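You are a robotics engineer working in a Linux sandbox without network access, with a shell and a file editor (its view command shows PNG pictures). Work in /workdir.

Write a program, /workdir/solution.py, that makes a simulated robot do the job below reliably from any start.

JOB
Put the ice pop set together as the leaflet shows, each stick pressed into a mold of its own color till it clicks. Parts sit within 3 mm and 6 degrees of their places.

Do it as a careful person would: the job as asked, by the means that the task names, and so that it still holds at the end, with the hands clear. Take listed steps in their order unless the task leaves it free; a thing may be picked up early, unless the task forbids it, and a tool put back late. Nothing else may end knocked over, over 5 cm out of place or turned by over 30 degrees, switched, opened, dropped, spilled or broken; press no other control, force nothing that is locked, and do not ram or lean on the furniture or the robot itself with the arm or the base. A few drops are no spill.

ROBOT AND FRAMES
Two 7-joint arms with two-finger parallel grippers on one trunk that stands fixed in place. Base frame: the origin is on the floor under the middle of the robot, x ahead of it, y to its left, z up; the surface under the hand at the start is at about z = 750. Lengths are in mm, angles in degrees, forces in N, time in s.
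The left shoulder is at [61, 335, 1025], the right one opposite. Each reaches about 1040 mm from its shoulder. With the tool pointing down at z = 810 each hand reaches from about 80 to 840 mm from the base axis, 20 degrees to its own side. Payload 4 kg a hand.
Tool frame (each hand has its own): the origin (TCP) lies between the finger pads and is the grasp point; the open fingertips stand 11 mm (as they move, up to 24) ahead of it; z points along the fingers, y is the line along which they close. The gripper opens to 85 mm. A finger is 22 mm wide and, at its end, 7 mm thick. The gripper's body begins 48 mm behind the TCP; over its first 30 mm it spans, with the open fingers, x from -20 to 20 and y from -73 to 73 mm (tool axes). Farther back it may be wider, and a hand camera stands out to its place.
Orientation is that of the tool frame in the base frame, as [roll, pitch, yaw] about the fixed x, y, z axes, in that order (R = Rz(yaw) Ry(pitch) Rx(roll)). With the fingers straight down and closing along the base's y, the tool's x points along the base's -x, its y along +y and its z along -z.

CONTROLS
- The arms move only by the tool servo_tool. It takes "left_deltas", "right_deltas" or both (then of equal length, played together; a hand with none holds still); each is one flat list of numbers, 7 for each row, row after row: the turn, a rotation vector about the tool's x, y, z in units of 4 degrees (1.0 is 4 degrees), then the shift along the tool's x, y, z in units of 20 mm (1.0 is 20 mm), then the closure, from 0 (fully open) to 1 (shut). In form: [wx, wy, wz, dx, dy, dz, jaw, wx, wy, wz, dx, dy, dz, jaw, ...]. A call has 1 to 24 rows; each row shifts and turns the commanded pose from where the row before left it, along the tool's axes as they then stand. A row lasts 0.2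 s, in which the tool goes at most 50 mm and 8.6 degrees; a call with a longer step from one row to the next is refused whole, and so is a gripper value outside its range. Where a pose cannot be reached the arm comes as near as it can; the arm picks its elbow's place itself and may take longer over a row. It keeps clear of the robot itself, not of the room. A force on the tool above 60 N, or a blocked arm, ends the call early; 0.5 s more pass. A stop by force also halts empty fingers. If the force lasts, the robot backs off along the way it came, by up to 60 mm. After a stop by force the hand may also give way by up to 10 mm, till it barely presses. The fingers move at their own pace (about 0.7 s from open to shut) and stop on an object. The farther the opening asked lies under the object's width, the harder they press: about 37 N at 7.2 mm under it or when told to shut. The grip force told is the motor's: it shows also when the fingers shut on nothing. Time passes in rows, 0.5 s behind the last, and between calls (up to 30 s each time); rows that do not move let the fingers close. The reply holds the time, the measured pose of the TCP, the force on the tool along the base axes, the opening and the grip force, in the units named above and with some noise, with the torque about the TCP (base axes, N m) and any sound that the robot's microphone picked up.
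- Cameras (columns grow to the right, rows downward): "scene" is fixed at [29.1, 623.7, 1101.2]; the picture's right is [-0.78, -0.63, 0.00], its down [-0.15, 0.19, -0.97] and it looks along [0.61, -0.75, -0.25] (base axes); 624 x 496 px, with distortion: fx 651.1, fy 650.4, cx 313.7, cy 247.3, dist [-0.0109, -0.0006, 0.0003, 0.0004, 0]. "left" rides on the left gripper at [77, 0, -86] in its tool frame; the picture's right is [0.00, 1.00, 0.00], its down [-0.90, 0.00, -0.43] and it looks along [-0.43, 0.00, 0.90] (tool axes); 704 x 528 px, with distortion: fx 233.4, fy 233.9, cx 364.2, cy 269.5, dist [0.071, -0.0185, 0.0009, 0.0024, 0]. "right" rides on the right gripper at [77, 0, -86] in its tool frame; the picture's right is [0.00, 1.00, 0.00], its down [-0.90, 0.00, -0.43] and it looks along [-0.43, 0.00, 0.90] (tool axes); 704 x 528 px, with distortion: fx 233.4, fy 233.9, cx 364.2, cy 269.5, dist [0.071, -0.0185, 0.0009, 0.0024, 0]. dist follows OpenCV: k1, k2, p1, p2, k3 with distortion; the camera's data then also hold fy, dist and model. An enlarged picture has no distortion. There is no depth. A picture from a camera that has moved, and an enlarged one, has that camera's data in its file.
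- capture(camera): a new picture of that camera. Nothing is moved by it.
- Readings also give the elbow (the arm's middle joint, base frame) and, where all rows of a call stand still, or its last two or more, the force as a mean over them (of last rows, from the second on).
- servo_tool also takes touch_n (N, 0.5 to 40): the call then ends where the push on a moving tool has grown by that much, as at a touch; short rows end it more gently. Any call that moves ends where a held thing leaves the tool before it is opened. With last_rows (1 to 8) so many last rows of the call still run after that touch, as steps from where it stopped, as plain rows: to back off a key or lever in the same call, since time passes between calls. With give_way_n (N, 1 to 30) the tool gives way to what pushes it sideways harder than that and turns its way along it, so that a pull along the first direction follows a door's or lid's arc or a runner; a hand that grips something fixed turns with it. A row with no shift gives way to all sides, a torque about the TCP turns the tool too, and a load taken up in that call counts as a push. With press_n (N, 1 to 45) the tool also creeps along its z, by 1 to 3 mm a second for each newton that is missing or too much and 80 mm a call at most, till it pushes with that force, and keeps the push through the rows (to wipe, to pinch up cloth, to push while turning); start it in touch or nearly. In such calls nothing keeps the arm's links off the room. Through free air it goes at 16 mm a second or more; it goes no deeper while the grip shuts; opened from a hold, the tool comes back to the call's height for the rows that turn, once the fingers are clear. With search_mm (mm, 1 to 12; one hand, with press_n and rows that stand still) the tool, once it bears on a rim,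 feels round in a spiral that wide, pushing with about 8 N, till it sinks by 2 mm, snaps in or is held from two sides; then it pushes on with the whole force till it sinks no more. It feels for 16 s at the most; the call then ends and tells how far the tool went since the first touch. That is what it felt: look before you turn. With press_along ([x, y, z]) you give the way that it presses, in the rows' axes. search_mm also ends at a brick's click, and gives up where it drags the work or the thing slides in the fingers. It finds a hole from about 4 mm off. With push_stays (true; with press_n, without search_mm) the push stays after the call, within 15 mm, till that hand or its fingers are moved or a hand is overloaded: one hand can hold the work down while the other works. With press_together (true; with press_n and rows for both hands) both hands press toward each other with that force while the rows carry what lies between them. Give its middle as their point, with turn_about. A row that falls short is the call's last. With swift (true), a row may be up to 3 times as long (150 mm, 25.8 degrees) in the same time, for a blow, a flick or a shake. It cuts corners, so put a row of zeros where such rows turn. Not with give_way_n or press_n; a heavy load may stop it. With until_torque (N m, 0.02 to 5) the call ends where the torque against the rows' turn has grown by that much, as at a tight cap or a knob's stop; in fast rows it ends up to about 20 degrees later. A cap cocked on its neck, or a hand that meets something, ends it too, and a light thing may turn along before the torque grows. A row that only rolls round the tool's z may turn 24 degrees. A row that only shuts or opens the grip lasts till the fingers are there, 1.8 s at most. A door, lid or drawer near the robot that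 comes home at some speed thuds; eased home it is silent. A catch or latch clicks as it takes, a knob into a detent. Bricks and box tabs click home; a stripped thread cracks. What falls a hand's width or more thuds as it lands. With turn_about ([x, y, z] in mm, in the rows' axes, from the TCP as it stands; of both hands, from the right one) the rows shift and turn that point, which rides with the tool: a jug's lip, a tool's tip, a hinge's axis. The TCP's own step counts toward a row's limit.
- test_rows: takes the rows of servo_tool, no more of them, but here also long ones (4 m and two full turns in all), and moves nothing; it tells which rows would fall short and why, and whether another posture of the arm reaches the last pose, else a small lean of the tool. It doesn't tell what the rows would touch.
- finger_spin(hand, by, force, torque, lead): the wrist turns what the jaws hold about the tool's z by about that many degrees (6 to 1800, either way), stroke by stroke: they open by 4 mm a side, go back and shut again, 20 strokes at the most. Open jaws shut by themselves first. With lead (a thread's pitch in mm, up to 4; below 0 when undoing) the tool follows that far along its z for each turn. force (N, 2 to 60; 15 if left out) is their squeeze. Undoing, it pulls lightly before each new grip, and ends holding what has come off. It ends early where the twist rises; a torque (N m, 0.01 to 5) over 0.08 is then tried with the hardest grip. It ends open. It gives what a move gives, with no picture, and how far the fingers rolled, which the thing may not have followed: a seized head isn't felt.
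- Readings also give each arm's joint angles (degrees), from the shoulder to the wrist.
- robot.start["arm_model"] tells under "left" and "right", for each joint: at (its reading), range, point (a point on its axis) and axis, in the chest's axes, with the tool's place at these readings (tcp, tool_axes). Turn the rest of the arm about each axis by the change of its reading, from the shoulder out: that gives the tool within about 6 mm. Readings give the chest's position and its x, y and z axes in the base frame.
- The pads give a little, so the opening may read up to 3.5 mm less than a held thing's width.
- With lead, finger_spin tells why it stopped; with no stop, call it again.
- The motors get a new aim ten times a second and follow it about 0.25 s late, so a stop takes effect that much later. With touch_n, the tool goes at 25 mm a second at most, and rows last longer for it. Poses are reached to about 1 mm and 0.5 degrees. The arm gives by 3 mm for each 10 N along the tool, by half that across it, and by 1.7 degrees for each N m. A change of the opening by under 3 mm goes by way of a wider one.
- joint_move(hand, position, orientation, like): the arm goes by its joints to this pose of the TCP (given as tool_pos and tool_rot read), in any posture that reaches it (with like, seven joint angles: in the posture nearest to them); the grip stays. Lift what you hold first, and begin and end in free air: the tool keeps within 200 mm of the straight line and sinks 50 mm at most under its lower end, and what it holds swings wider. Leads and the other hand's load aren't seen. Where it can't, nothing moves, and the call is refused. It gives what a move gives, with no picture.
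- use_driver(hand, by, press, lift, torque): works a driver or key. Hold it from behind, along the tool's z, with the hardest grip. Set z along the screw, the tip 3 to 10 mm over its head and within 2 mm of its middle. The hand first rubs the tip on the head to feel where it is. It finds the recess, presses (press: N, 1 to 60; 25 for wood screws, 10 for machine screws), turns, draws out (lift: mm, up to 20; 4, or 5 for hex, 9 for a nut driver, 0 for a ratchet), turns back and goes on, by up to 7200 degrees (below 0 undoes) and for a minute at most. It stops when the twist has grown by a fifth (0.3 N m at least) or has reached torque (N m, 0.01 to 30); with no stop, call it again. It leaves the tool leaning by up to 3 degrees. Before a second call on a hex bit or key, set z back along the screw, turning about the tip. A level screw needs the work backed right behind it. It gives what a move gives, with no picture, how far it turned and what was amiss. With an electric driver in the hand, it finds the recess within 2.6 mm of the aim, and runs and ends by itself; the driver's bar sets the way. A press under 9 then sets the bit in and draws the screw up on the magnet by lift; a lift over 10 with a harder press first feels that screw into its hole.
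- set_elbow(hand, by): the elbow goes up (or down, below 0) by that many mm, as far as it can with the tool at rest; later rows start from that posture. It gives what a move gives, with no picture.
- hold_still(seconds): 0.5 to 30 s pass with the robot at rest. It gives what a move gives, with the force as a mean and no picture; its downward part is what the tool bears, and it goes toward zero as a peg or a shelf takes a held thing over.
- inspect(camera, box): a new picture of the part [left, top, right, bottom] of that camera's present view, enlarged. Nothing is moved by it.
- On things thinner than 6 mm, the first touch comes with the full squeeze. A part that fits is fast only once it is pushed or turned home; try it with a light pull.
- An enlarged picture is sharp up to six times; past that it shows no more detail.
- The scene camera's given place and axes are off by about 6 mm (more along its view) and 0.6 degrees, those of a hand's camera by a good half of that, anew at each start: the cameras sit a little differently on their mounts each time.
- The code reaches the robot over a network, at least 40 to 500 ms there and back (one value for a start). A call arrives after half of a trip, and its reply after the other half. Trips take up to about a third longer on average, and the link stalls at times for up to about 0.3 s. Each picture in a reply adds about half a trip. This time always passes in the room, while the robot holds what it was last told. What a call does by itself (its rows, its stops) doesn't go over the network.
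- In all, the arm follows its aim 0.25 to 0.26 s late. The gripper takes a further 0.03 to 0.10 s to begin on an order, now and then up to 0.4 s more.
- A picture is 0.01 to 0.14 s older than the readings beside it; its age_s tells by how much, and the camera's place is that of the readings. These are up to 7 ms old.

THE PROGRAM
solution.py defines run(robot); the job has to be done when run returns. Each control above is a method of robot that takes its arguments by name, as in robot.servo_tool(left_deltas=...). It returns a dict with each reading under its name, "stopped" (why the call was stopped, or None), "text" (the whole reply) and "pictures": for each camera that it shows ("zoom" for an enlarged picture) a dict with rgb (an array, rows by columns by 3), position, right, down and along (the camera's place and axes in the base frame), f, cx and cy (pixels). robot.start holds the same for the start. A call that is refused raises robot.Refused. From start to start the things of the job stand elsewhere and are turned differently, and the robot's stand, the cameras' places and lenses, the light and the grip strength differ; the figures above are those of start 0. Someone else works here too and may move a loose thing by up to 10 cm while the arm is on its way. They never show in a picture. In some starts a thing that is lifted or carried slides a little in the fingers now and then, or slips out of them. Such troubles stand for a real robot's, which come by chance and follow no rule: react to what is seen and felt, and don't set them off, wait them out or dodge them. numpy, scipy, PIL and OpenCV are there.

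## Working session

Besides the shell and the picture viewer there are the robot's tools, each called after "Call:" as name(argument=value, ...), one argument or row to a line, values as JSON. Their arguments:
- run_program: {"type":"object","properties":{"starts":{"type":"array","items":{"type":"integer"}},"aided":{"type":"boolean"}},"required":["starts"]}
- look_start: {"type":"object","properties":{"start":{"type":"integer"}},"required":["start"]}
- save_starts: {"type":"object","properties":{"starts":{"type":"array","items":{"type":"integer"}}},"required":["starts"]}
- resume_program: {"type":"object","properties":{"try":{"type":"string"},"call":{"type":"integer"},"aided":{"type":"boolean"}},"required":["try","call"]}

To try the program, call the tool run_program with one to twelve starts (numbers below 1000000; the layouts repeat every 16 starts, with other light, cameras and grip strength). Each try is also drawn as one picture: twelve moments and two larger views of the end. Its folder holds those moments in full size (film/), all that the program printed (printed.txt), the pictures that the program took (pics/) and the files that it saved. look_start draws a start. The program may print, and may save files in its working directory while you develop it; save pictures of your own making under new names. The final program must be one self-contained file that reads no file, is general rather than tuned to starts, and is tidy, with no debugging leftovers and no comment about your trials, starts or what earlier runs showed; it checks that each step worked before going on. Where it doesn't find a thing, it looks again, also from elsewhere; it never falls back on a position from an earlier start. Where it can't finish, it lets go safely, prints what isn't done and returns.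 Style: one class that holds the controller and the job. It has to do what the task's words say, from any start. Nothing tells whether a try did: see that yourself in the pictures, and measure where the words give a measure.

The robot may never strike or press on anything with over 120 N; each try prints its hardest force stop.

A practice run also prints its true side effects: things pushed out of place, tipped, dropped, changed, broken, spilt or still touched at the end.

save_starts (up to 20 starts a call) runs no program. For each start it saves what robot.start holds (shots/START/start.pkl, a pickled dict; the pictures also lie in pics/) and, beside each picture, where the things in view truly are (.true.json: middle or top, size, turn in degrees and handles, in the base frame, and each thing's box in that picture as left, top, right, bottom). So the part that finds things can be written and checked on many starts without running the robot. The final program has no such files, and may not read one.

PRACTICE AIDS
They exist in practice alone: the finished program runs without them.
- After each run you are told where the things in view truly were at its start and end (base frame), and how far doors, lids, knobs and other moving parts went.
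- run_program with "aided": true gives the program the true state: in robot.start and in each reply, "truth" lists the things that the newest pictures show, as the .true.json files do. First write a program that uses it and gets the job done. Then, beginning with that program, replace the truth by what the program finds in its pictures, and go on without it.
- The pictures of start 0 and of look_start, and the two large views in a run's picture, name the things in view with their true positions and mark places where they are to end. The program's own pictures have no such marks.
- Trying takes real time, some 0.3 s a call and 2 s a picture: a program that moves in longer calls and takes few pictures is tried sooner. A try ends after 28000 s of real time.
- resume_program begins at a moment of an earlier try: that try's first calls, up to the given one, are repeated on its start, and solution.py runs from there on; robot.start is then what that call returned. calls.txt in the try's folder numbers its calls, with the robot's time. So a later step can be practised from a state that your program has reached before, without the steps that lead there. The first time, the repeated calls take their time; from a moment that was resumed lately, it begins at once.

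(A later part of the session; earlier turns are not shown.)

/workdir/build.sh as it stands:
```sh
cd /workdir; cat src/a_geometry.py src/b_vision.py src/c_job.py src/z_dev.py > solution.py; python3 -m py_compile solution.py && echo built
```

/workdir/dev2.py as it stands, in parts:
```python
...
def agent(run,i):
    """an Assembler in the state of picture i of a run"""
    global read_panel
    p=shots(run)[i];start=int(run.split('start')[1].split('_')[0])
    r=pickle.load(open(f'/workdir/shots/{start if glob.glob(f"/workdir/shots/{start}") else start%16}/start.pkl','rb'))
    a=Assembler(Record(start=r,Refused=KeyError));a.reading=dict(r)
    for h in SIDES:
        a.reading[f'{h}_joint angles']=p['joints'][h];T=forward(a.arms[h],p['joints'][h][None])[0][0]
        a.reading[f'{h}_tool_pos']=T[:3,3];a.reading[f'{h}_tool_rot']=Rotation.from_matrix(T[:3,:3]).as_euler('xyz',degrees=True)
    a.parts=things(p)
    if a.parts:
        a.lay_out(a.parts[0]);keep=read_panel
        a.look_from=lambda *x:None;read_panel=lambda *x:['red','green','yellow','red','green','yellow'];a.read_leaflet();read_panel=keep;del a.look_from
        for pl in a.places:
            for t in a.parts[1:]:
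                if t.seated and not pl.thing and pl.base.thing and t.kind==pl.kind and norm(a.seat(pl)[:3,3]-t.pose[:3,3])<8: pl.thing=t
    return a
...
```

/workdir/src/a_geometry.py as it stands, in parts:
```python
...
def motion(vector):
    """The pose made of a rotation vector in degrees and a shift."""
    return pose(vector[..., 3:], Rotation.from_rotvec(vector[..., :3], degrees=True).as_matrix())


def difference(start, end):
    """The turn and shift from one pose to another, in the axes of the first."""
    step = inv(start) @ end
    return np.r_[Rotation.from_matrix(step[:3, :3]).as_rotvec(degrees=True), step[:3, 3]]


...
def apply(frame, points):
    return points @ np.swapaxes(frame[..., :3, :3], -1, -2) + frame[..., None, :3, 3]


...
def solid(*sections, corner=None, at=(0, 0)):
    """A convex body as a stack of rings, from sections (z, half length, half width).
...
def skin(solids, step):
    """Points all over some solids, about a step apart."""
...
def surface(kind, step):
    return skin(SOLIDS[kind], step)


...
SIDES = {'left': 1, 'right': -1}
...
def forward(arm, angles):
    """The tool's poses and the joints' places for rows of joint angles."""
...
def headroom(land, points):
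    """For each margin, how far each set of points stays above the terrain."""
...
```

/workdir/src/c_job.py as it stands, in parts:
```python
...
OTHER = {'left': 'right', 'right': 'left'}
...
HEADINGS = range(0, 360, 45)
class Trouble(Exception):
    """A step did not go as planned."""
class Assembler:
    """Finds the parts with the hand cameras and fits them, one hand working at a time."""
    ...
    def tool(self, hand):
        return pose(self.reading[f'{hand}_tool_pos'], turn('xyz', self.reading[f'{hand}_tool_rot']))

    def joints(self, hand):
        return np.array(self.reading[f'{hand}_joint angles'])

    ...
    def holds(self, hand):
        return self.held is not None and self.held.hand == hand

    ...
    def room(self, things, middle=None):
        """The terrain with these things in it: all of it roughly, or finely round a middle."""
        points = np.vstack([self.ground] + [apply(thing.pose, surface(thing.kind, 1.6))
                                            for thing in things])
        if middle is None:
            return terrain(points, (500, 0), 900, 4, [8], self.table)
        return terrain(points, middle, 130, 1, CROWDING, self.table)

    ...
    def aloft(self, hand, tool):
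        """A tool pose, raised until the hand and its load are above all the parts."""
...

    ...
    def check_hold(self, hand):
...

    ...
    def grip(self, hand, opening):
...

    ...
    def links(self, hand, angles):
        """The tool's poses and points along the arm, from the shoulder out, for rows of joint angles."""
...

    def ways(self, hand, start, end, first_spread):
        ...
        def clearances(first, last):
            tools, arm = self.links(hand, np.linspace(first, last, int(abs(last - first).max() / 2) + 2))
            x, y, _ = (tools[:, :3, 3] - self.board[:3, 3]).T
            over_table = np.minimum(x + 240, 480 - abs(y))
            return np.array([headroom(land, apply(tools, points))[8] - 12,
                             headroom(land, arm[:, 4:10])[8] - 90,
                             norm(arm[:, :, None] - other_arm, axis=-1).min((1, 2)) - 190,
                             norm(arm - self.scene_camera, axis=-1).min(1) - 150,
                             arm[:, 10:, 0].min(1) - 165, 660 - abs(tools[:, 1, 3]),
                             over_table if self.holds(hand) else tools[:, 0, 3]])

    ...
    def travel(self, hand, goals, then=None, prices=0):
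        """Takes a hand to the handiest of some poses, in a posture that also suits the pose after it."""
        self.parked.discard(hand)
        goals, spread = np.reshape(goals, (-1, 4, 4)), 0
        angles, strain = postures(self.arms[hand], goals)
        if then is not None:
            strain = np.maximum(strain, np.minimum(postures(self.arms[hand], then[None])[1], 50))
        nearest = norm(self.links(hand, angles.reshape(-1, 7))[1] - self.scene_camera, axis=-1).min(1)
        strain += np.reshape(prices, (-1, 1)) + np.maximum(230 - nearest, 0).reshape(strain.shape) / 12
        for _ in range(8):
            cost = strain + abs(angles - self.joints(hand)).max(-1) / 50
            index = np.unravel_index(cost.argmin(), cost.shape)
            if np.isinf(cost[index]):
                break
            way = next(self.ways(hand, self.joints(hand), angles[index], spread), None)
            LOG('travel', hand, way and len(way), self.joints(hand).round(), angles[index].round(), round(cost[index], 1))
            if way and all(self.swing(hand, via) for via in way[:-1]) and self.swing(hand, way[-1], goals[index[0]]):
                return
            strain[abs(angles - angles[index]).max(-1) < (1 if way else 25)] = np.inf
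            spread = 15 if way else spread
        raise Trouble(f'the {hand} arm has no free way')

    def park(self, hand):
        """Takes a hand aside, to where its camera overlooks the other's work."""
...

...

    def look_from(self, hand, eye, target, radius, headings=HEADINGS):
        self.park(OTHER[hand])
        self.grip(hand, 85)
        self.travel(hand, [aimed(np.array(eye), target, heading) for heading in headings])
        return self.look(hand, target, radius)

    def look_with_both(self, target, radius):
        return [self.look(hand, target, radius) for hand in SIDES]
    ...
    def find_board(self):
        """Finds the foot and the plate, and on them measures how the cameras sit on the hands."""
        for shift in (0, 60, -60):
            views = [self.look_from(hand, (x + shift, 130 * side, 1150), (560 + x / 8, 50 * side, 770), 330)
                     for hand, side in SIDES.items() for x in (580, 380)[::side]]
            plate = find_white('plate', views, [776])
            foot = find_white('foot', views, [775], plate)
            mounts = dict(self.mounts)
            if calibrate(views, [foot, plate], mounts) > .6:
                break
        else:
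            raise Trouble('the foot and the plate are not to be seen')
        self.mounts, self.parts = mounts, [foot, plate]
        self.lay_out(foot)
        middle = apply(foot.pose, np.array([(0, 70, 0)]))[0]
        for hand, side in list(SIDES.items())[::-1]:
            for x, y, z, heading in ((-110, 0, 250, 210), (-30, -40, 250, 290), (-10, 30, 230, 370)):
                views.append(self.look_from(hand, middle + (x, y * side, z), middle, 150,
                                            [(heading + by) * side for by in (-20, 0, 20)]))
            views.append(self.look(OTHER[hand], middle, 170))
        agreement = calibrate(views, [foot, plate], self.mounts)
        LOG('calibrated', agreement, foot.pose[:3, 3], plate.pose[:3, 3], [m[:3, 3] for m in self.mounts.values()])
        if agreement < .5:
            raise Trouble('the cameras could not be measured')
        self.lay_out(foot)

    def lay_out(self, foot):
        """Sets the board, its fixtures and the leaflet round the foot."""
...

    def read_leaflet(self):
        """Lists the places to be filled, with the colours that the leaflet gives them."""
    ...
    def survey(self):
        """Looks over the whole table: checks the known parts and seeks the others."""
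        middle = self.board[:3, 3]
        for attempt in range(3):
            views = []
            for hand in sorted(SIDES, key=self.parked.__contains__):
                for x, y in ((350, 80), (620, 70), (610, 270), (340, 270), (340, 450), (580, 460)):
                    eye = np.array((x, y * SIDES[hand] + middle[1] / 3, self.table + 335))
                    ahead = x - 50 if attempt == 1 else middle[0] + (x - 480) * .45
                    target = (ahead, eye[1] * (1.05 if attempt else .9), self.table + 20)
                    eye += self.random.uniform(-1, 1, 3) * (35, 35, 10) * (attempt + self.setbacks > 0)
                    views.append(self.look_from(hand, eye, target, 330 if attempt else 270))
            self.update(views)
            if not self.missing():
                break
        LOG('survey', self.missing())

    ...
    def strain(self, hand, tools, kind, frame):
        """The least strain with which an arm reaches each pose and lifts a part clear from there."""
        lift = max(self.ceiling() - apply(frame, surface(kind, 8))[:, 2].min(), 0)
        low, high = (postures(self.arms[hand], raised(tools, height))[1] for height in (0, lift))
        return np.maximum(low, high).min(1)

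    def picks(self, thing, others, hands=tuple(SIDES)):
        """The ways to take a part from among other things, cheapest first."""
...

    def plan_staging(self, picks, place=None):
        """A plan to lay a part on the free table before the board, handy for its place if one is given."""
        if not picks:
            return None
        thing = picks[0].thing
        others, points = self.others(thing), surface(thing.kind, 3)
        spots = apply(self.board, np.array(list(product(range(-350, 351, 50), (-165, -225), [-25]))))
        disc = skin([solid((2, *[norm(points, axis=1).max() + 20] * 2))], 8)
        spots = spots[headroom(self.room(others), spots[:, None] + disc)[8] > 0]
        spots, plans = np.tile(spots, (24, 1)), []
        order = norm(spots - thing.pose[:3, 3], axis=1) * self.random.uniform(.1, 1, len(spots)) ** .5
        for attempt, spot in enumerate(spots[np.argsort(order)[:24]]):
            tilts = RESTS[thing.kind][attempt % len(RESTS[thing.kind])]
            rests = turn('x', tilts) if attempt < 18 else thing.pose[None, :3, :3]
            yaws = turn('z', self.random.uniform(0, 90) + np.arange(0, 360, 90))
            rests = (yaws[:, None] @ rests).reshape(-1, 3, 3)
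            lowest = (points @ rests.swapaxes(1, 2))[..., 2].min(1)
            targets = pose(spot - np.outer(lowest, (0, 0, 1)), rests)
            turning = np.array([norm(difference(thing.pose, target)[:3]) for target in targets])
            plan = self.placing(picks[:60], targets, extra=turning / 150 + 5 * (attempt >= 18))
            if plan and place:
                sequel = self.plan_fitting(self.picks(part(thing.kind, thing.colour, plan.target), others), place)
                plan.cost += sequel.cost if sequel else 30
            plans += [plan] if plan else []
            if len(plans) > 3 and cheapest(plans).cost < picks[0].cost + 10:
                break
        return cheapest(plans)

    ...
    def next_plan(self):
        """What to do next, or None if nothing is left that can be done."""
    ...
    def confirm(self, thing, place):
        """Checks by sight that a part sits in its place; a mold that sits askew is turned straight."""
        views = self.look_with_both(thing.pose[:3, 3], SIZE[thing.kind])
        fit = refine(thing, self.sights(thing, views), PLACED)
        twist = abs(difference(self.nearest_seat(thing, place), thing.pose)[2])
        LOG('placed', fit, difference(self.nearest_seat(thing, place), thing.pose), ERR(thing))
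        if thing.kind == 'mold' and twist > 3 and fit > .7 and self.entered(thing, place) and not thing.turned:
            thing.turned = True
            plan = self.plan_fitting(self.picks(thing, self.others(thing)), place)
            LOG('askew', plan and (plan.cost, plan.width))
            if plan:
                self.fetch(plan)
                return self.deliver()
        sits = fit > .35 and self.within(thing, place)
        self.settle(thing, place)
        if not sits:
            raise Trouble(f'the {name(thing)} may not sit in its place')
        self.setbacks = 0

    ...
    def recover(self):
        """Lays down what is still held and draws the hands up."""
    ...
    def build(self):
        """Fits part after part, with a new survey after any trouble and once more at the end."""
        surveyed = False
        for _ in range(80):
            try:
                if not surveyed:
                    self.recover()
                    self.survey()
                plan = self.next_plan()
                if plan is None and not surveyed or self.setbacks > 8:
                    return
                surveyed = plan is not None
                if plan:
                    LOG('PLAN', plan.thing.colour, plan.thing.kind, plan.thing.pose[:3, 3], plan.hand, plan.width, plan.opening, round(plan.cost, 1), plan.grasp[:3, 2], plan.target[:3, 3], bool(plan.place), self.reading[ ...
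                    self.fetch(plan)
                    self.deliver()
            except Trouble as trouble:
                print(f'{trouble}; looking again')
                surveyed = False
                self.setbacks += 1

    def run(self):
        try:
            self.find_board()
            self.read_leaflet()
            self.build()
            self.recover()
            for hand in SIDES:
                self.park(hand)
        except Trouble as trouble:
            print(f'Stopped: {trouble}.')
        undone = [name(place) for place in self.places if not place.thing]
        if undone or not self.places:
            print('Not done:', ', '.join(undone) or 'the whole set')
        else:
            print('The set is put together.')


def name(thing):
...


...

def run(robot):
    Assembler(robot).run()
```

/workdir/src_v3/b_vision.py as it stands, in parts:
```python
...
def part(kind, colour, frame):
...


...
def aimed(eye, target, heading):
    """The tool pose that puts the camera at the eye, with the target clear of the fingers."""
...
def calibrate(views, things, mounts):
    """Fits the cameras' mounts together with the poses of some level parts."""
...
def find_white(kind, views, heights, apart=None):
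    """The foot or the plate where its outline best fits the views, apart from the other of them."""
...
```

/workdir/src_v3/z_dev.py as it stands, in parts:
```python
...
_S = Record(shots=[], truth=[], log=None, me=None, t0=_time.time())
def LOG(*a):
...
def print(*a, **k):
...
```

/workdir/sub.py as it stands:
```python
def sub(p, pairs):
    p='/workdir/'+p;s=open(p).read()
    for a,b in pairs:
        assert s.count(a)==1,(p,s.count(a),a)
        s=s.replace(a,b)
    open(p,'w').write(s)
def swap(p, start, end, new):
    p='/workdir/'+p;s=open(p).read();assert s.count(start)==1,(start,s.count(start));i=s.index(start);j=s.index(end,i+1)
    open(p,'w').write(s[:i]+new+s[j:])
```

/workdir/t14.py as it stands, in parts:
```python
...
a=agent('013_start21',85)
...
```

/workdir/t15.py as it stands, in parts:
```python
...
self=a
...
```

```bash
cd /workdir; cat > e.py <<'E'
from sub import *
swap('src/c_job.py',"    def plan_staging(self, picks, place=None):","        order = norm(spots",'''    def free_spots(self, radius, things):
        """Points on the table and the board, away from the rack, with level room round them."""
        spots = apply(self.board, np.array([(x, y, 0) for x, y in product(
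            range(-450, 451, 30), range(-250, 181, 30)) if abs(x) > 240 or abs(y) > 140]))
        discs = spots[:, None] + skin([solid((0, radius, radius))], 8)
        depths = headroom(self.room(things), discs[:, :, None])[8]
        spots[:, 2] -= depths[:, 0]
        return spots[(np.ptp(depths, axis=1) < 1) & (depths[:, 0] > 10)]

    def plan_staging(self, picks, place=None):
        """A plan to lay a part on a free spot, handy for its place if one is given."""
        if not picks:
            return None
        thing, plans = picks[0].thing, []
        others, points = self.others(thing), surface(thing.kind, 3)
        spots = np.tile(self.free_spots(norm(points, axis=1).max() + 15, others), (8, 1))
''')
sub('dev2.py',[("a.lay_out(a.parts[0]);","a.lay_out(part('foot','white',p['board']));")])
E
python3 e.py; grep -n -A22 'def plan_staging' src/c_job.py | head -14; python3 t14.py
```

```text
486:    def plan_staging(self, picks, place=None):
487-        """A plan to lay a part on a free spot, handy for its place if one is given."""
488-        if not picks:
489-            return None
490-        thing, plans = picks[0].thing, []
491-        others, points = self.others(thing), surface(thing.kind, 3)
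492-        spots = np.tile(self.free_spots(norm(points, axis=1).max() + 15, others), (8, 1))
493-        order = norm(spots - thing.pose[:3, 3], axis=1) * self.random.uniform(.1, 1, len(spots)) ** .5
494-        for attempt, spot in enumerate(spots[np.argsort(order)[:24]]):
495-            tilts = RESTS[thing.kind][attempt % len(RESTS[thing.kind])]
496-            rests = turn('x', tilts) if attempt < 18 else thing.pose[None, :3, :3]
497-            yaws = turn('z', self.random.uniform(0, 90) + np.arange(0, 360, 90))
498-            rests = (yaws[:, None] @ rests).reshape(-1, 3, 3)
499-            lowest = (points @ rests.swapaxes(1, 2))[..., 2].min(1)
[336.2 434.3 753.8][-79.8  90.7   1.1] [('foot', True), ('leg', np.True_)]
[336.2 434.3 753.8][-79.8  90.7   1.1]
   leg left 50 cost 10.6 tilt [14. 15.] [ 0.  22.4  1. ] [348. 440. 754.] STAGE 9.8
   leg right 50 cost 6.6 tilt [30. 60.] [ 0.  21.4 24.3] [537. -27. 809.]  11.4
[331.7 407.9 754. ][51.9 90.   0. ]
   leg left 50 cost 9.6 tilt [15. 15.] [ 0.  22.4 23. ] [318. 410. 754.] STAGE 5.9
   leg left 50 cost 5.1 tilt [30. 60.] [ 0.  21.4 29.3] [537. -27. 809.]  7.5
[ 392.8 -134.9  754. ][152.4  90.    0. ]
   leg left 24 cost 6.6 tilt [30. 60.] [ 0.  25.2 43.6] [537. -27. 809.]  1.6
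[375.9 -52.2 754. ][-162.1   90.     0. ]
   leg right 50 cost 4.9 tilt [45. 45.] [ 0.  20.3 27.3] [537. -27. 809.]  1.7
[263.9 240.5 754. ][-166.3   90.     0. ]
   leg right 50 cost 10.1 tilt [ 0. nan] [ 0.  20.2 17. ] [288. 350. 754.] STAGE 6.2
   leg right 50 cost 5.3 tilt [45. 45.] [ 0.  20.3 27.3] [537. -27. 809.]  7.8
[306.2 270.2 754. ][109.2  90.    0. ]
   leg right 50 cost 9.0 tilt [0. 0.] [ 0.  20.2  7. ] [288. 140. 754.] STAGE 5.9
   leg left 50 cost 4.7 tilt [45. 45.] [ 0.  20.3 27.3] [537. -27. 809.]  7.5
[ 323.5 -286.1  754. ][145.1  90.    0. ]
   leg left 24 cost 9.4 tilt [30. 60.] [ 0.  25.2 43.6] [537. -27. 809.]  1.5
[ 288.5 -177.   754. ][-89.9  90.    0. ]
   stick left 12.2 cost 2.9 tilt [2. 1.] [  0.   15.9 -25.3] [ 288. -280.  767.] STAGE 8.6
   leg left 50 cost 8.5 tilt [0. 0.] [ 0.  20.2 12. ] [ 348. -160.  754.] STAGE 15.2
   leg left 50 cost 5.3 tilt [30. 60.] [ 0.  21.4 29.3] [537. -27. 809.]  16.6/workdir/t14.py:12: RuntimeWarning: invalid value encountered in arccos
  print('  ',p.thing.kind,p.hand,p.width,'cost',round(p.cost,1),'tilt',np.degrees(np.arccos([-T[2,2],-U[2,2]])).round(),p.grasp[:3,3],p.target[:3,3].round(),'' if p.place else 'STAGE',round(time.time()-t,1))
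```

```bash
cd /workdir; for r in runs/01[123]_*; do grep -B1 'PRINT' $r/log.txt | grep -v '^--' | grep -v 'put together' | grep -B1 'looking again\|letting' | grep -v '^--' | paste - - | sed "s|^|${r#runs/} |" | sed 's/; the commanded pose is now the measured one//; s/; looking again//' | cut -c1-210; done | grep -v 013_start21
```

```text
011_start0 249 #37 before grasp 0.41 [-0.2  0.   0.   0.   0.2  0. ] at [ 313.2 -420.   776.8]	249 #37 PRINT the blue leg is no longer where it was
011_start2 774 #99 REFUSED joint_move it found no way there; nothing moved	774 #99 PRINT the right arm cannot go there: it found no way there; nothing moved
011_start5 701 #89   > joint_move ['heard: thud', 'stopped (right hand): the held thing left the tool']	705 #89 PRINT the red stick slipped out
011_start5 816 #106 travel left 1 [-53.   4.  -0.  97. -33.  91. -29.] 3.1	830 #106 PRINT the right arm has no free way
011_start5 1016 #129 in hand 0.17 [ 0.1 29.2  0.2 15.6  0.2 12.3] err [-0.4  0.5 -2.9] tilt 131/146	1016 #129 PRINT the red stick does not lie in the hand as it should
011_start6 674 #84 REFUSED joint_move it found no way there; nothing moved	674 #84 PRINT the left arm cannot go there: it found no way there; nothing moved
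011_start8 565 #78 in hand 0.22 [  0.  -10.1  -0.   -3.4  -0.2  12.1] at [587.2  78.9 930.4]	565 #78 PRINT the yellow stick does not lie in the hand as it should
011_start8 700 #101 before grasp 0.38 [ 0.   0.  -0.1  0.  -0.2 -0. ] err [-4.2 -0.2  0.3] tilt 0/0	700 #101 PRINT the blue leg is no longer where it was
011_start8 1038 #140   > servo_tool ['stopped in row 4 (right hand): the held thing left the tool']	1039 #140 PRINT the yellow stick slipped out
011_start8 1121 #153   > servo_tool ['stopped in row 4 (right hand): the held thing left the tool']	1123 #153 PRINT the yellow stick slipped out
012_start11 307 #36   > servo_tool ['stopped in row 5 (left hand): the held thing left the tool']	309 #36 PRINT the white plate slipped out
012_start11 634 #77 early touch [  0.1   0.    0.1  25.6  -0.6 -58.4] [0.0, 0.6, 1.6]	634 #77 PRINT the yellow mold does not go in
012_start12 474 #61 down 6.0 [ 0.3 -0.8 -0.1  5.1  0.5 -3.2]	474 #61 PRINT the left hand met something on its way down
012_start13 205 #31   > servo_tool ['stopped in row 16 (right hand): the held thing left the tool']	208 #31 PRINT the green stick slipped out
012_start13 366 #47 before grasp 0.41 [-0.   0.   0.3  0.  -0.8  0. ] err [ 4.5  2.6 -0.6] tilt 179/0	366 #47 PRINT the blue leg is no longer where it was
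012_start13 448 #60 before grasp 0.44 [-0.   0.  -0.4 -0.  -0.  -0. ] err [-0.4  0.7 -2.6] tilt 179/0	448 #60 PRINT the blue leg is no longer where it was
012_start13 1062 #134   > joint_move ['heard: thud', 'stopped (left hand): the held thing left the tool']	1065 #134 PRINT the yellow stick slipped out
012_start15 638 #89   > servo_tool ['stopped in row 5 (right hand): the held thing left the tool']	639 #89 PRINT the green stick slipped out
012_start15 881 #117 width 22.4 22.0	883 #117 PRINT the yellow stick slipped out
012_start4 891 #105 before grasp 0.44 [ 0.  0. -0.  0.  0.  0.] err [ 1.   0.7 -0.4] tilt 104/104	891 #105 PRINT the red stick is no longer where it was
012_start7 464 #66   > servo_tool ['heard: thud', 'stopped in row 6 (right hand): the held thing left the tool']	467 #66 PRINT the green mold slipped out
012_start7 994 #118   > servo_tool ['stopped in row 4 (right hand): the held thing left the tool']	995 #118 PRINT the green stick slipped out
012_start7 1085 #131 travel right 1 [ 27.  50.  14.  43.  -8. 102. -75.] [ 60.  51. -12.  41.  -0.  78. 132.] 4.4	1104 #131 PRINT the green stick slipped out
013_start17 789 #99   > joint_move ['heard: thud', 'stopped (right hand): the held thing left the tool']	792 #99 PRINT the red stick slipped out
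013_start18 273 #36 width 10.1 10	277 #36 PRINT the white plate slipped out
013_start18 926 #105   > servo_tool ['stopped in row 7 (right hand): the held thing left the tool']	928 #105 PRINT the yellow stick slipped out
013_start18 1141 #128   > servo_tool ['heard: thud']	1144 #128 PRINT the red stick slipped out
013_start24 494 #66   > joint_move ['heard: thud', 'stopped (left hand): the held thing left the tool']	498 #66 PRINT the yellow mold slipped out
013_start24 1009 #118   > servo_tool ['stopped in row 4 (right hand): the held thing left the tool']	1011 #118 PRINT the yellow stick slipped out
```

```bash
cd /workdir; cat t9.py; python3 t9.py 013_start16 013_start17 013_start18 013_start23 013_start24 013_start25 013_start27 013_start29; grep -h -B1 -A12 askew runs/013_*/log.txt | cut -c1-170 | head -60
```

```text
import re
from t7 import *
wrap=lambda a:(a+90)%180-90
for run in sys.argv[1:]:
    S=shots(run);o=[];plan=None
    for l in open(f'runs/{run}/log.txt'):
        w=l.split();n=int(w[1][1:])
        if w[2]=='PLAN': plan=l;kind=w[4];width=re.search(r'(left|right) ([\d.]+)',l).group(2);rec=[]
        if plan and kind in('mold','stick') and 'True' in plan and (w[2] in('in','placed')):
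            P=S[min(n,len(S)-1)];tool=S[n-1]['tool']
            tgt=np.array(re.findall(r'\[([^\]]*)\]',plan)[2].split(),float)
            TR=[t for p in S[n-2:n] for t in p['truth'] if kind in t['name'] and norm(np.subtract(t['centre'],tgt)[:2])<25]
            if not TR: continue
            est=min((t for t in things(P) if t.kind==kind),key=lambda t:norm((t.pose[:3,3]-tgt)[:2]))
            ey=np.degrees(np.arctan2(est.pose[1,0],est.pose[0,0]))
            rec.append(f"{wrap(TR[-1]['yaw']+90):.0f}"+(f"/{wrap(ey+90):.0f}" if w[2]=='placed' else ''))
            if w[2]=='placed': o.append(f"{kind[0]}{width[:2]} "+'>'.join(rec))
    print(run,' | '.join(o))
013_start16 m50 1>2/0 | m50 1>0/-0 | m30 1>2/-0 | m30 -1>0/-1 | m30 0>1/0 | m50 4>4/-0 | s22 0>0/-1 | s22 2>2/-0 | s22 -1>0/0 | s22 0>0/0 | s22 2>1/-0 | s22 0>0/0
013_start17 m50 0>0/0 | m50 0>0/0 | m30 0>1/0 | m30 -6>-2/0 | m30 -1>1/0 | m30 1>2/0 | s11 0>0/0 | s22 2>2/0 | s22 -2>-3/0 | s22 1>1/0 | s22 1>1/1 | s22 1>1/0
013_start18 m50 11>3/0 | m50 0>1/0 | m30 0>2/0 | m30 7>2/0 | m30 5>2/0 | m50 0>0/1 | s22 0>-1/0 | s22 0>-1/0 | s22 0>-1/0 | s22 0>0/0 | s22 1>0/0 | s22 1>0/0
013_start23 m50 0>0/0 | m50 0>0/0 | m30 0>0/0 | m30 0>0/0 | m30 0>0/0 | m50 -4>-4/0 | s22 2>2/0 | s22 4>3/0 | s22 1>1/0 | s22 0>0/0 | s22 1>0/0 | s22 1>1/0
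013_start24 m50 -1>1/0 | m50 1>1/0 | m30 0>0/0 | m30 1>-2/-0 | m30 0>1/0 | m50 10>0/0 | s22 -1>-1/-0 | s22 -1>-1/-0 | s22 0>1/-0 | s22 3>2/-0 | s22 -1>-1/0 | s22 0>0/-0
013_start25 m50 1>2/0 | m50 0>0/0 | m30 3>3/3 | m30 3>3/3>0/-0 | m30 1>4/5 | m30 1>4/5>1/0 | m30 -1>-3/-0 | m50 10>4/-0 | s11 -1>0/0 | s22 0>0/-0 | s22 0>1/0 | s22 0>0/0 | s22 0>0/-0 | s22 0>0/0
013_start27 m50 1>1/-0 | m50 0>1/-0 | m30 0>-1/-0 | m30 -1>-1/0 | m30 -1>1/0 | m50 -1>-1/-0 | s11 0>-1/-0 | s22 0>0/0 | s22 -1>-1/-0 | s22 0>0/-0 | s22 0>0/0 | s22 -1>0/-0
013_start29 m50 0>0/0 | m50 0>0/0 | m30 0>1/0 | m30 -1>0/0 | m30 0>4/4 | m30 0>4/4>-1/-0 | m30 0>-1/0 | s22 -1>0/0 | s22 0>1/0 | s22 -2>-1/0 | s22 1>1/-0 | s22 1>2/0 | s22 0>1/0
421 #55 placed 0.97 [-0.3  0.2  3.4  1.1 -0.1 -0.1] err [-0.5 -0.1 -0.5] tilt 0/0
421 #55 askew (np.float64(-18.72601598357354), np.float64(30.6))
425 #55 travel left 1 [  41.   46.   13.   62.   -8.   73. -120.] [  40.   46.   13.   63.  -10.   72. -122.] 0.2
426 #56 before grasp 0.94 [-0.   0.   0.3  0.9  0.2  0. ] err [-0.3 -1.1 -0.5] tilt 0/0
430 #56 down -0.8 [-0.1 -0.3 -0.2  0.7 -0.1  0.8]
432 #56 width 30.5 30.6
435 #56 press 0.2 [0.7 0.4 0.2] [-0.1, -0.5, 4.0] False
440 #58 placed 0.97 [-0.7  0.1  0.2 -1.3 -0.6  0.4] err [-1.   0.3 -0.1] tilt 0/0
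440 #58 PLAN green mold [717.5 224.9 806. ] left 30.6 44.6 1.8 [ 0.5  0.  -0.9] [ 619.4 -134.1  817. ] True 440.2
447 #58 travel left 1 [  40.   46.   13.   63.   -9.   72. -118.] [  12.   42.  -14.   79. -133.  -49.  -82.] 3.6
456 #59 before grasp 0.96 [ 0.   0.  -0.7 -0.3  0.3  0. ] err [ 0.1 -0.   0.9] tilt 1/0
460 #59 down 0.2 [-0.2  0.1  0.1 -0.1  0.4 -0.1]
462 #59 width 30.4 30.6
466 #59 travel left 1 [  10.   39.  -19.   73. -137.  -58.  -74.] [  24.   50.  -12.   48.  -17.   67. -116.] 2.6
--
495 #63 placed 0.95 [-0.2 -0.3  4.2 -0.8 -0.2 -0.4] err [-0.7  1.6 -0.4] tilt 0/0
495 #63 askew (np.float64(-18.420690496288206), np.float64(30.6))
495 #63 travel left 1 [  25.   52.   -9.   58.  -22.   55. -112.] [ 58. -29.  93.  99. -25.  83. -37.] 3.4
506 #63 travel right 1 [-86.  29. -19. 106. -46.  95. 109.] [ 13.  45. -13.  65.  10.  71.  69.] 2.0
511 #64 before grasp 0.94 [-0.   0.  -0.2  1.1  0.8 -0. ] err [ 0.2  0.6 -0.4] tilt 0/0
516 #64 down -0.7 [ 0.1 -0.  -0.1 -1.4 -0.3  0.7]
517 #64 width 30.4 30.6
521 #64 press 0.6 [-0.2 -0.8  0.6] [1.3, 0.0, 3.4] False
526 #66 placed 0.93 [-0.1  0.1  0.2  1.7  0.2 -0.2] err [ 0.8  0.1 -0.3] tilt 0/0
526 #66 PLAN red mold [761.6 151.1 806.3] right 30.6 44.6 3.6 [ 0.7  0.  -0.7] [618.4  -6.2 829.1] True 525.9
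531 #66 travel right 1 [ 12.  45. -14.  65.  10.  70.  65.] [  22.   68.    0.   32.  -42.   59. -108.] 3.6
541 #67 before grasp 0.88 [ 0.  -0.   0.7 -0.4  0.  -0. ] err [-0.5 -0.3  1.3] tilt 1/0
545 #67 down -0.4 [-0.2 -0.  -0.1 -0.4 -0.1  1. ]
547 #67 width 30.5 30.6
--
501 #65 placed 0.97 [ 0.1 -0.1  3.9 -0.5  0.9  0.2] err [ 1.  -0.6 -0.5] tilt 0/0
501 #65 askew (np.float64(-18.668937030563423), np.float64(30.6))
504 #65 travel left 1 [  48.   45.   15.   66.  -11.   72. -128.] [  47.   45.   14.   66.  -10.   70. -128.] 0.2
506 #66 before grasp 0.94 [ 0.   0.   0.3 -0.2 -0.3 -0. ] err [ 0.7 -0.4 -0.6] tilt 0/0
510 #66 down -0.3 [ 0.3 -0.1 -0.3 -1.  -0.1  0.3]
511 #66 width 30.5 30.6
514 #66 press 0.3 [0.3 0.8 0.3] [-1.4, -0.4, 1.6] False
519 #68 placed 0.97 [ 0.1 -0.1 -0.6 -0.3  0.9  0.2] err [ 1.  -0.8 -0.5] tilt 0/0
519 #68 PLAN green mold [ 404.9 -178.7  793.8] right 30.6 44.6 1.6 [ 0.  0. -1.] [ 571.1 -183.1  816.5] True 518.6
519 #68 travel left 1 [  48.   44.   14.   66.  -10.   70. -124.] [ 65. -30.  97.  94. -24.  89. -43.] 3.2
530 #68 travel right 1 [-15.   6.  50. 100. -43. 101. -12.] [ 24.  18.  -0. 112.   1.  49. -16.] 1.1
534 #69 before grasp 0.88 [ 0.   0.   0.   0.1  0.5 -0. ] err [ 0.9 -0.1  0.8] tilt 1/0
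538 #69 down -0.6 [-0.  -0.1 -0.1  0.2 -0.   0.6]
539 #69 width 30.4 30.6
```

```bash
cd /workdir; for s in 16 23 25; do grep -E 'PLAN.*mold' -A14 runs/013_start$s/log.txt | grep -E 'PLAN|in hand|placed|press|touch' | tail -6 | cut -c1-170; echo; done
```

```text
462 #68 placed 0.97 [ 0.3  0.1 -0.1  0.6  0.9 -1.2] err [-0.3  0.8 -1. ] tilt 0/0
462 #68 PLAN green mold [396.7 115.1 763.1] left 50.8 64.8 5.5 [-0.  -1.  -0.3] [ 569.6 -184.6  840.3] True 461.6
488 #71 in hand 0.94 [-0.8  0.6 -1.4  1.   0.1  0.6] err [-0.   0.  -0.7] tilt 1/1
493 #71 press 0.4 [ 0.3 -0.3  0.4] [0.0, -0.3, -1.2] False
497 #73 placed 0.96 [-0.1  0.   2.8  0.2 -0.5  0.4] err [ 0.1 -0.7  0.6] tilt 0/0
497 #73 PLAN red stick [ 313.3 -369.8  766.8] left 22.0 36.0 2.1 [-0.  -1.  -0.3] [570.2 -56.4 858.1] True 497.0

504 #68 placed 0.96 [-0.   0.  -0.2 -0.  -0.2 -0.4] err [-0.5  1.  -1.7] tilt 0/0
504 #68 PLAN green mold [378.6 167.5 763.4] right 50.8 64.8 6.4 [-0.  -1.  -0.3] [569.2 -34.  838.6] True 503.5
538 #71 in hand 0.96 [ 1.5  0.1  1.  -0.1  0.2  1.5] err [ 0.6 -0.4 -0.3] tilt 1/1
545 #71 press 0.2 [ 0.3 -0.2  0.2] [0.9, -0.6, -0.4] False
549 #73 placed 0.96 [-0.1 -0.4 -2.8  1.   0.4  1.2] err [ 1.6 -0.5 -0.1] tilt 1/0
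549 #73 PLAN green stick [312.9  29.4 767.6] left 22.0 36.0 2.2 [ 0.   1.  -0.3] [570.6 -34.5 856.8] True 549.1

567 #71 placed 0.95 [-0.   0.2 -2.3 -1.  -0.2  0.1] err [-0.1 -0.9  0.1] tilt 0/0
567 #71 PLAN yellow mold [530.9 403.  763.2] left 50.8 64.8 4.8 [-0.  -1.  -0.3] [ 555.4 -134.7  839.5] True 567.4
604 #74 in hand 0.92 [-5.4 -1.  -1.5  0.6 -1.2  0.2] err [0.9 0.7 0.4] tilt 1/2
612 #74 press -0.5 [ 0.9 -0.  -0.5] [-0.1, -0.2, 0.1] False
616 #76 placed 0.94 [ 0.3 -0.5  1.7  0.5  0.1  0.8] err [0.7 0.7 0.4] tilt 1/0
616 #76 PLAN yellow stick [ 578.9 -311.4  796.2] right 11.0 25.0 5.6 [-1.   0.  -0.3] [619.7 -69.8 858. ] True 616.1
```

```bash
cd /workdir; cat > e.py <<'E'
from sub import *
sub('src/c_job.py',[
("twist > 3 and","twist > 2.5 and"),
("""            try:
                if not surveyed:
                    self.recover()
                    self.survey()
                plan = self.next_plan()
                if plan is None and not surveyed or self.setbacks > 8:
                    return
""","""            if self.setbacks > 9:
                return
            try:
                if not self.places:
                    self.find_board()
                    self.read_leaflet()
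                if not surveyed:
                    self.recover()
                    self.survey()
                plan = self.next_plan()
                if plan is None and not surveyed:
                    return
"""),
("""            self.find_board()
            self.read_leaflet()
            self.build()
""","""            self.build()
"""),
("""        for shift in (0, 60, -60):
            views = [self.look_from(hand, (x + shift, 130 * side, 1150), (560 + x / 8, 50 * side, 770), 330)
                     for hand, side in SIDES.items() for x in (580, 380)[::side]]
            plate = find_white('plate', views, [776])
            foot = find_white('foot', views, [775], plate)
            mounts = dict(self.mounts)
            if calibrate(views, [foot, plate], mounts) > .6:
                break
        else:
            raise Trouble('the foot and the plate are not to be seen')
""","""        views = [self.look_from(hand, (x, 130 * side, 1150), (560 + x / 8, 50 * side, 770), 330)
                 for hand, side in SIDES.items() for x in (580, 380)[::side]]
        plate = find_white('plate', views, [776])
        foot = find_white('foot', views, [775], plate)
        mounts = dict(self.mounts)
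        if calibrate(views, [foot, plate], mounts) < .6:
            raise Trouble('the foot and the plate are not to be seen')
"""),
("""    def look_from(self, hand, eye, target, radius, headings=HEADINGS):
        self.park(OTHER[hand])
        self.grip(hand, 85)
        self.travel(hand, [aimed(np.array(eye), target, heading) for heading in headings])
""","""    def look_from(self, hand, eye, target, radius, headings=HEADINGS):
        \"\"\"A picture from a given place; after a setback, from a slightly different one each time.\"\"\"
        eye = eye + self.random.uniform(-1, 1, 3) * (35, 35, 10) * (self.setbacks > 0)
        self.park(OTHER[hand])
        self.grip(hand, 85)
        self.travel(hand, [aimed(eye, target, heading) for heading in headings])
"""),
("""                    eye += self.random.uniform(-1, 1, 3) * (35, 35, 10) * (attempt + self.setbacks > 0)
""","""                    eye += ((0, 0, 0), (25, 30, 0), (-25, -30, 10))[attempt]
"""),
])
s=open('src/z_dev.py').read()
s=s.replace("def run(robot):\n    a =","""STRESS = 1
_travel = Assembler.travel
def _dropping(self, hand, goals, then=None, prices=0):
    if STRESS and self.holds(hand) and _S.drops < 5 and _S.rng.random() < {'leg': .45, 'plate': .4}.get(self.held.thing.kind, .2):
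        _S.drops += 1; f = _S.rng.choice([0, _S.rng.random(), _S.rng.random(), 1])
        LOG('FORCED DROP', name(self.held.thing), f)
        if f:
            T = self.tool(hand); mid = T @ motion(f * difference(T, goals))
            try: _travel(self, hand, self.aloft(hand, mid))
            except Trouble: pass
        self.reading = self.robot.servo_tool(**{f'{hand}_deltas': [0] * 6 + [float(max(0, 1 - (self.held.width + 14) / 85))]})
        self.reading = self.robot.servo_tool(**{f'{hand}_deltas': [0] * 6 + [1]})
        self.check_hold(hand)
    return _travel(self, hand, goals, then, prices)
Assembler.travel = _dropping
def run(robot):
    _S.drops, _S.rng = 0, np.random.default_rng(int(abs(robot.start['pictures']['scene']['position']).sum() * 10))
    a =""")
open('src/z_dev.py','w').write(s)
E
python3 e.py; sh build.sh; python3 -c "import solution"; sed -n '/def survey/,/LOG/p' src/c_job.py; cat > t13.py <<'E'
from dev2 import *
a=agent('013_start21',85)
rng=np.random.default_rng(0)
def swing(hand,end,goal=None):
    a.reading[f'{hand}_joint angles']=end;T=forward(a.arms[hand],end[None])[0][0]
    a.reading[f'{hand}_tool_pos']=T[:3,3];a.reading[f'{hand}_tool_rot']=Rotation.from_matrix(T[:3,:3]).as_euler('xyz',degrees=True);return True
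a.swing=swing;a.grip=lambda *x:None;a.look=lambda *x:None;a.update=lambda v:None
for cam in [(345,796,1194),(29,624,1101),(262,-825,1237),(164,-744,1256),(77,-713,1250),(300,700,1200),(200,-650,1150),(400,-700,1250),(100,650,1300)]:
    a.scene_camera=np.array(cam);a.parked=set()
    try:
        for k in range(2):
            a.survey()
            for h in SIDES:
                a.park(h);d=norm(a.links(h,a.joints(h)[None])[1][0]-cam,axis=1).min()
                if k: print(cam,h,a.tool(h)[:3,3].round(),round(d),end=' | ')
        print()
    except Trouble as t: print(cam,t)
E
python3 t13.py
```

```text
built
    def survey(self):
        """Looks over the whole table: checks the known parts and seeks the others."""
        middle = self.board[:3, 3]
        for attempt in range(3):
            views = []
            for hand in sorted(SIDES, key=self.parked.__contains__):
                for x, y in ((350, 80), (620, 70), (610, 270), (340, 270), (340, 450), (580, 460)):
                    eye = np.array((x, y * SIDES[hand] + middle[1] / 3, self.table + 335))
                    ahead = x - 50 if attempt == 1 else middle[0] + (x - 480) * .45
                    target = (ahead, eye[1] * (1.05 if attempt else .9), self.table + 20)
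                    eye += ((0, 0, 0), (25, 30, 0), (-25, -30, 10))[attempt]
                    views.append(self.look_from(hand, eye, target, 330 if attempt else 270))
            self.update(views)
            if not self.missing():
                break
        LOG('survey', self.missing())
(345, 796, 1194) left [ 336.  454. 1126.] 238 | (345, 796, 1194) right [ 331. -468. 1099.] 1174 | 
(29, 624, 1101) left [ 336.  454. 1126.] 246 | (29, 624, 1101) right [ 331. -468. 1099.] 957 | 
(262, -825, 1237) left [ 342.  484. 1082.] 1193 | (262, -825, 1237) right [ 330. -392. 1136.] 231 | 
(164, -744, 1256) left [ 342.  484. 1082.] 1104 | (164, -744, 1256) right [ 359. -335. 1157.] 245 | 
(77, -713, 1250) left [ 342.  484. 1082.] 1068 | (77, -713, 1250) right [ 373. -392. 1165.] 236 | 
(300, 700, 1200) left [ 374.  341. 1141.] 268 | (300, 700, 1200) right [ 369. -440. 1172.] 1073 | 
(200, -650, 1150) left [ 342.  484. 1082.] 999 | (200, -650, 1150) right [ 417. -414. 1158.] 237 | 
(400, -700, 1250) left [ 342.  484. 1082.] 1110 | (400, -700, 1250) right [ 330. -402. 1134.] 222 | 
(100, 650, 1300) left [ 423.  421. 1148.] 226 | (100, 650, 1300) right [ 331. -468. 1099.] 1018 | 
```

```bash
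cd /workdir; cat > e.py <<'E'
from sub import *
sub('src/c_job.py',[
("np.maximum(230 - nearest, 0).reshape(strain.shape) / 12","np.maximum(190 - nearest, 0).reshape(strain.shape) / 10"),
("axis=-1).min(1) - 150,","axis=-1).min(1) - 130,"),
("""        return np.maximum(low, high).min(1)
""","""        across = -SIDES[hand] * (tools[:, 1, 3] - 250 * tools[:, 1, 2])
        return np.maximum(low, high).min(1) + np.maximum(across - 230, 0) / 25
"""),
('''"""The least strain with which an arm reaches each pose and lifts a part clear from there."""''',
'''"""The least strain with which an arm reaches each pose and lifts a part clear from there.

        It counts against a pose if the wrist comes over to where the other hand waits.
        """'''),
])
E
python3 e.py; sh build.sh; python3 t13.py
```

```text
built
(345, 796, 1194) left [ 336.  454. 1126.] 238 | (345, 796, 1194) right [ 331. -468. 1099.] 1174 | 
(29, 624, 1101) left [ 342.  484. 1082.] 204 | (29, 624, 1101) right [ 331. -468. 1099.] 957 | 
(262, -825, 1237) left [ 342.  484. 1082.] 1193 | (262, -825, 1237) right [ 327. -441. 1140.] 179 | 
(164, -744, 1256) left [ 342.  484. 1082.] 1104 | (164, -744, 1256) right [ 371. -392. 1167.] 198 | 
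(77, -713, 1250) left [ 342.  484. 1082.] 1068 | (77, -713, 1250) right [ 351. -433. 1169.] 199 | 
(300, 700, 1200) left [ 339.  406. 1122.] 184 | (300, 700, 1200) right [ 369. -440. 1172.] 1073 | 
(200, -650, 1150) left [ 342.  484. 1082.] 999 | (200, -650, 1150) right [ 369. -440. 1172.] 190 | 
(400, -700, 1250) left [ 342.  484. 1082.] 1110 | (400, -700, 1250) right [ 331. -468. 1099.] 195 | 
(100, 650, 1300) left [ 419.  418. 1150.] 208 | (100, 650, 1300) right [ 331. -468. 1099.] 1018 | 
```

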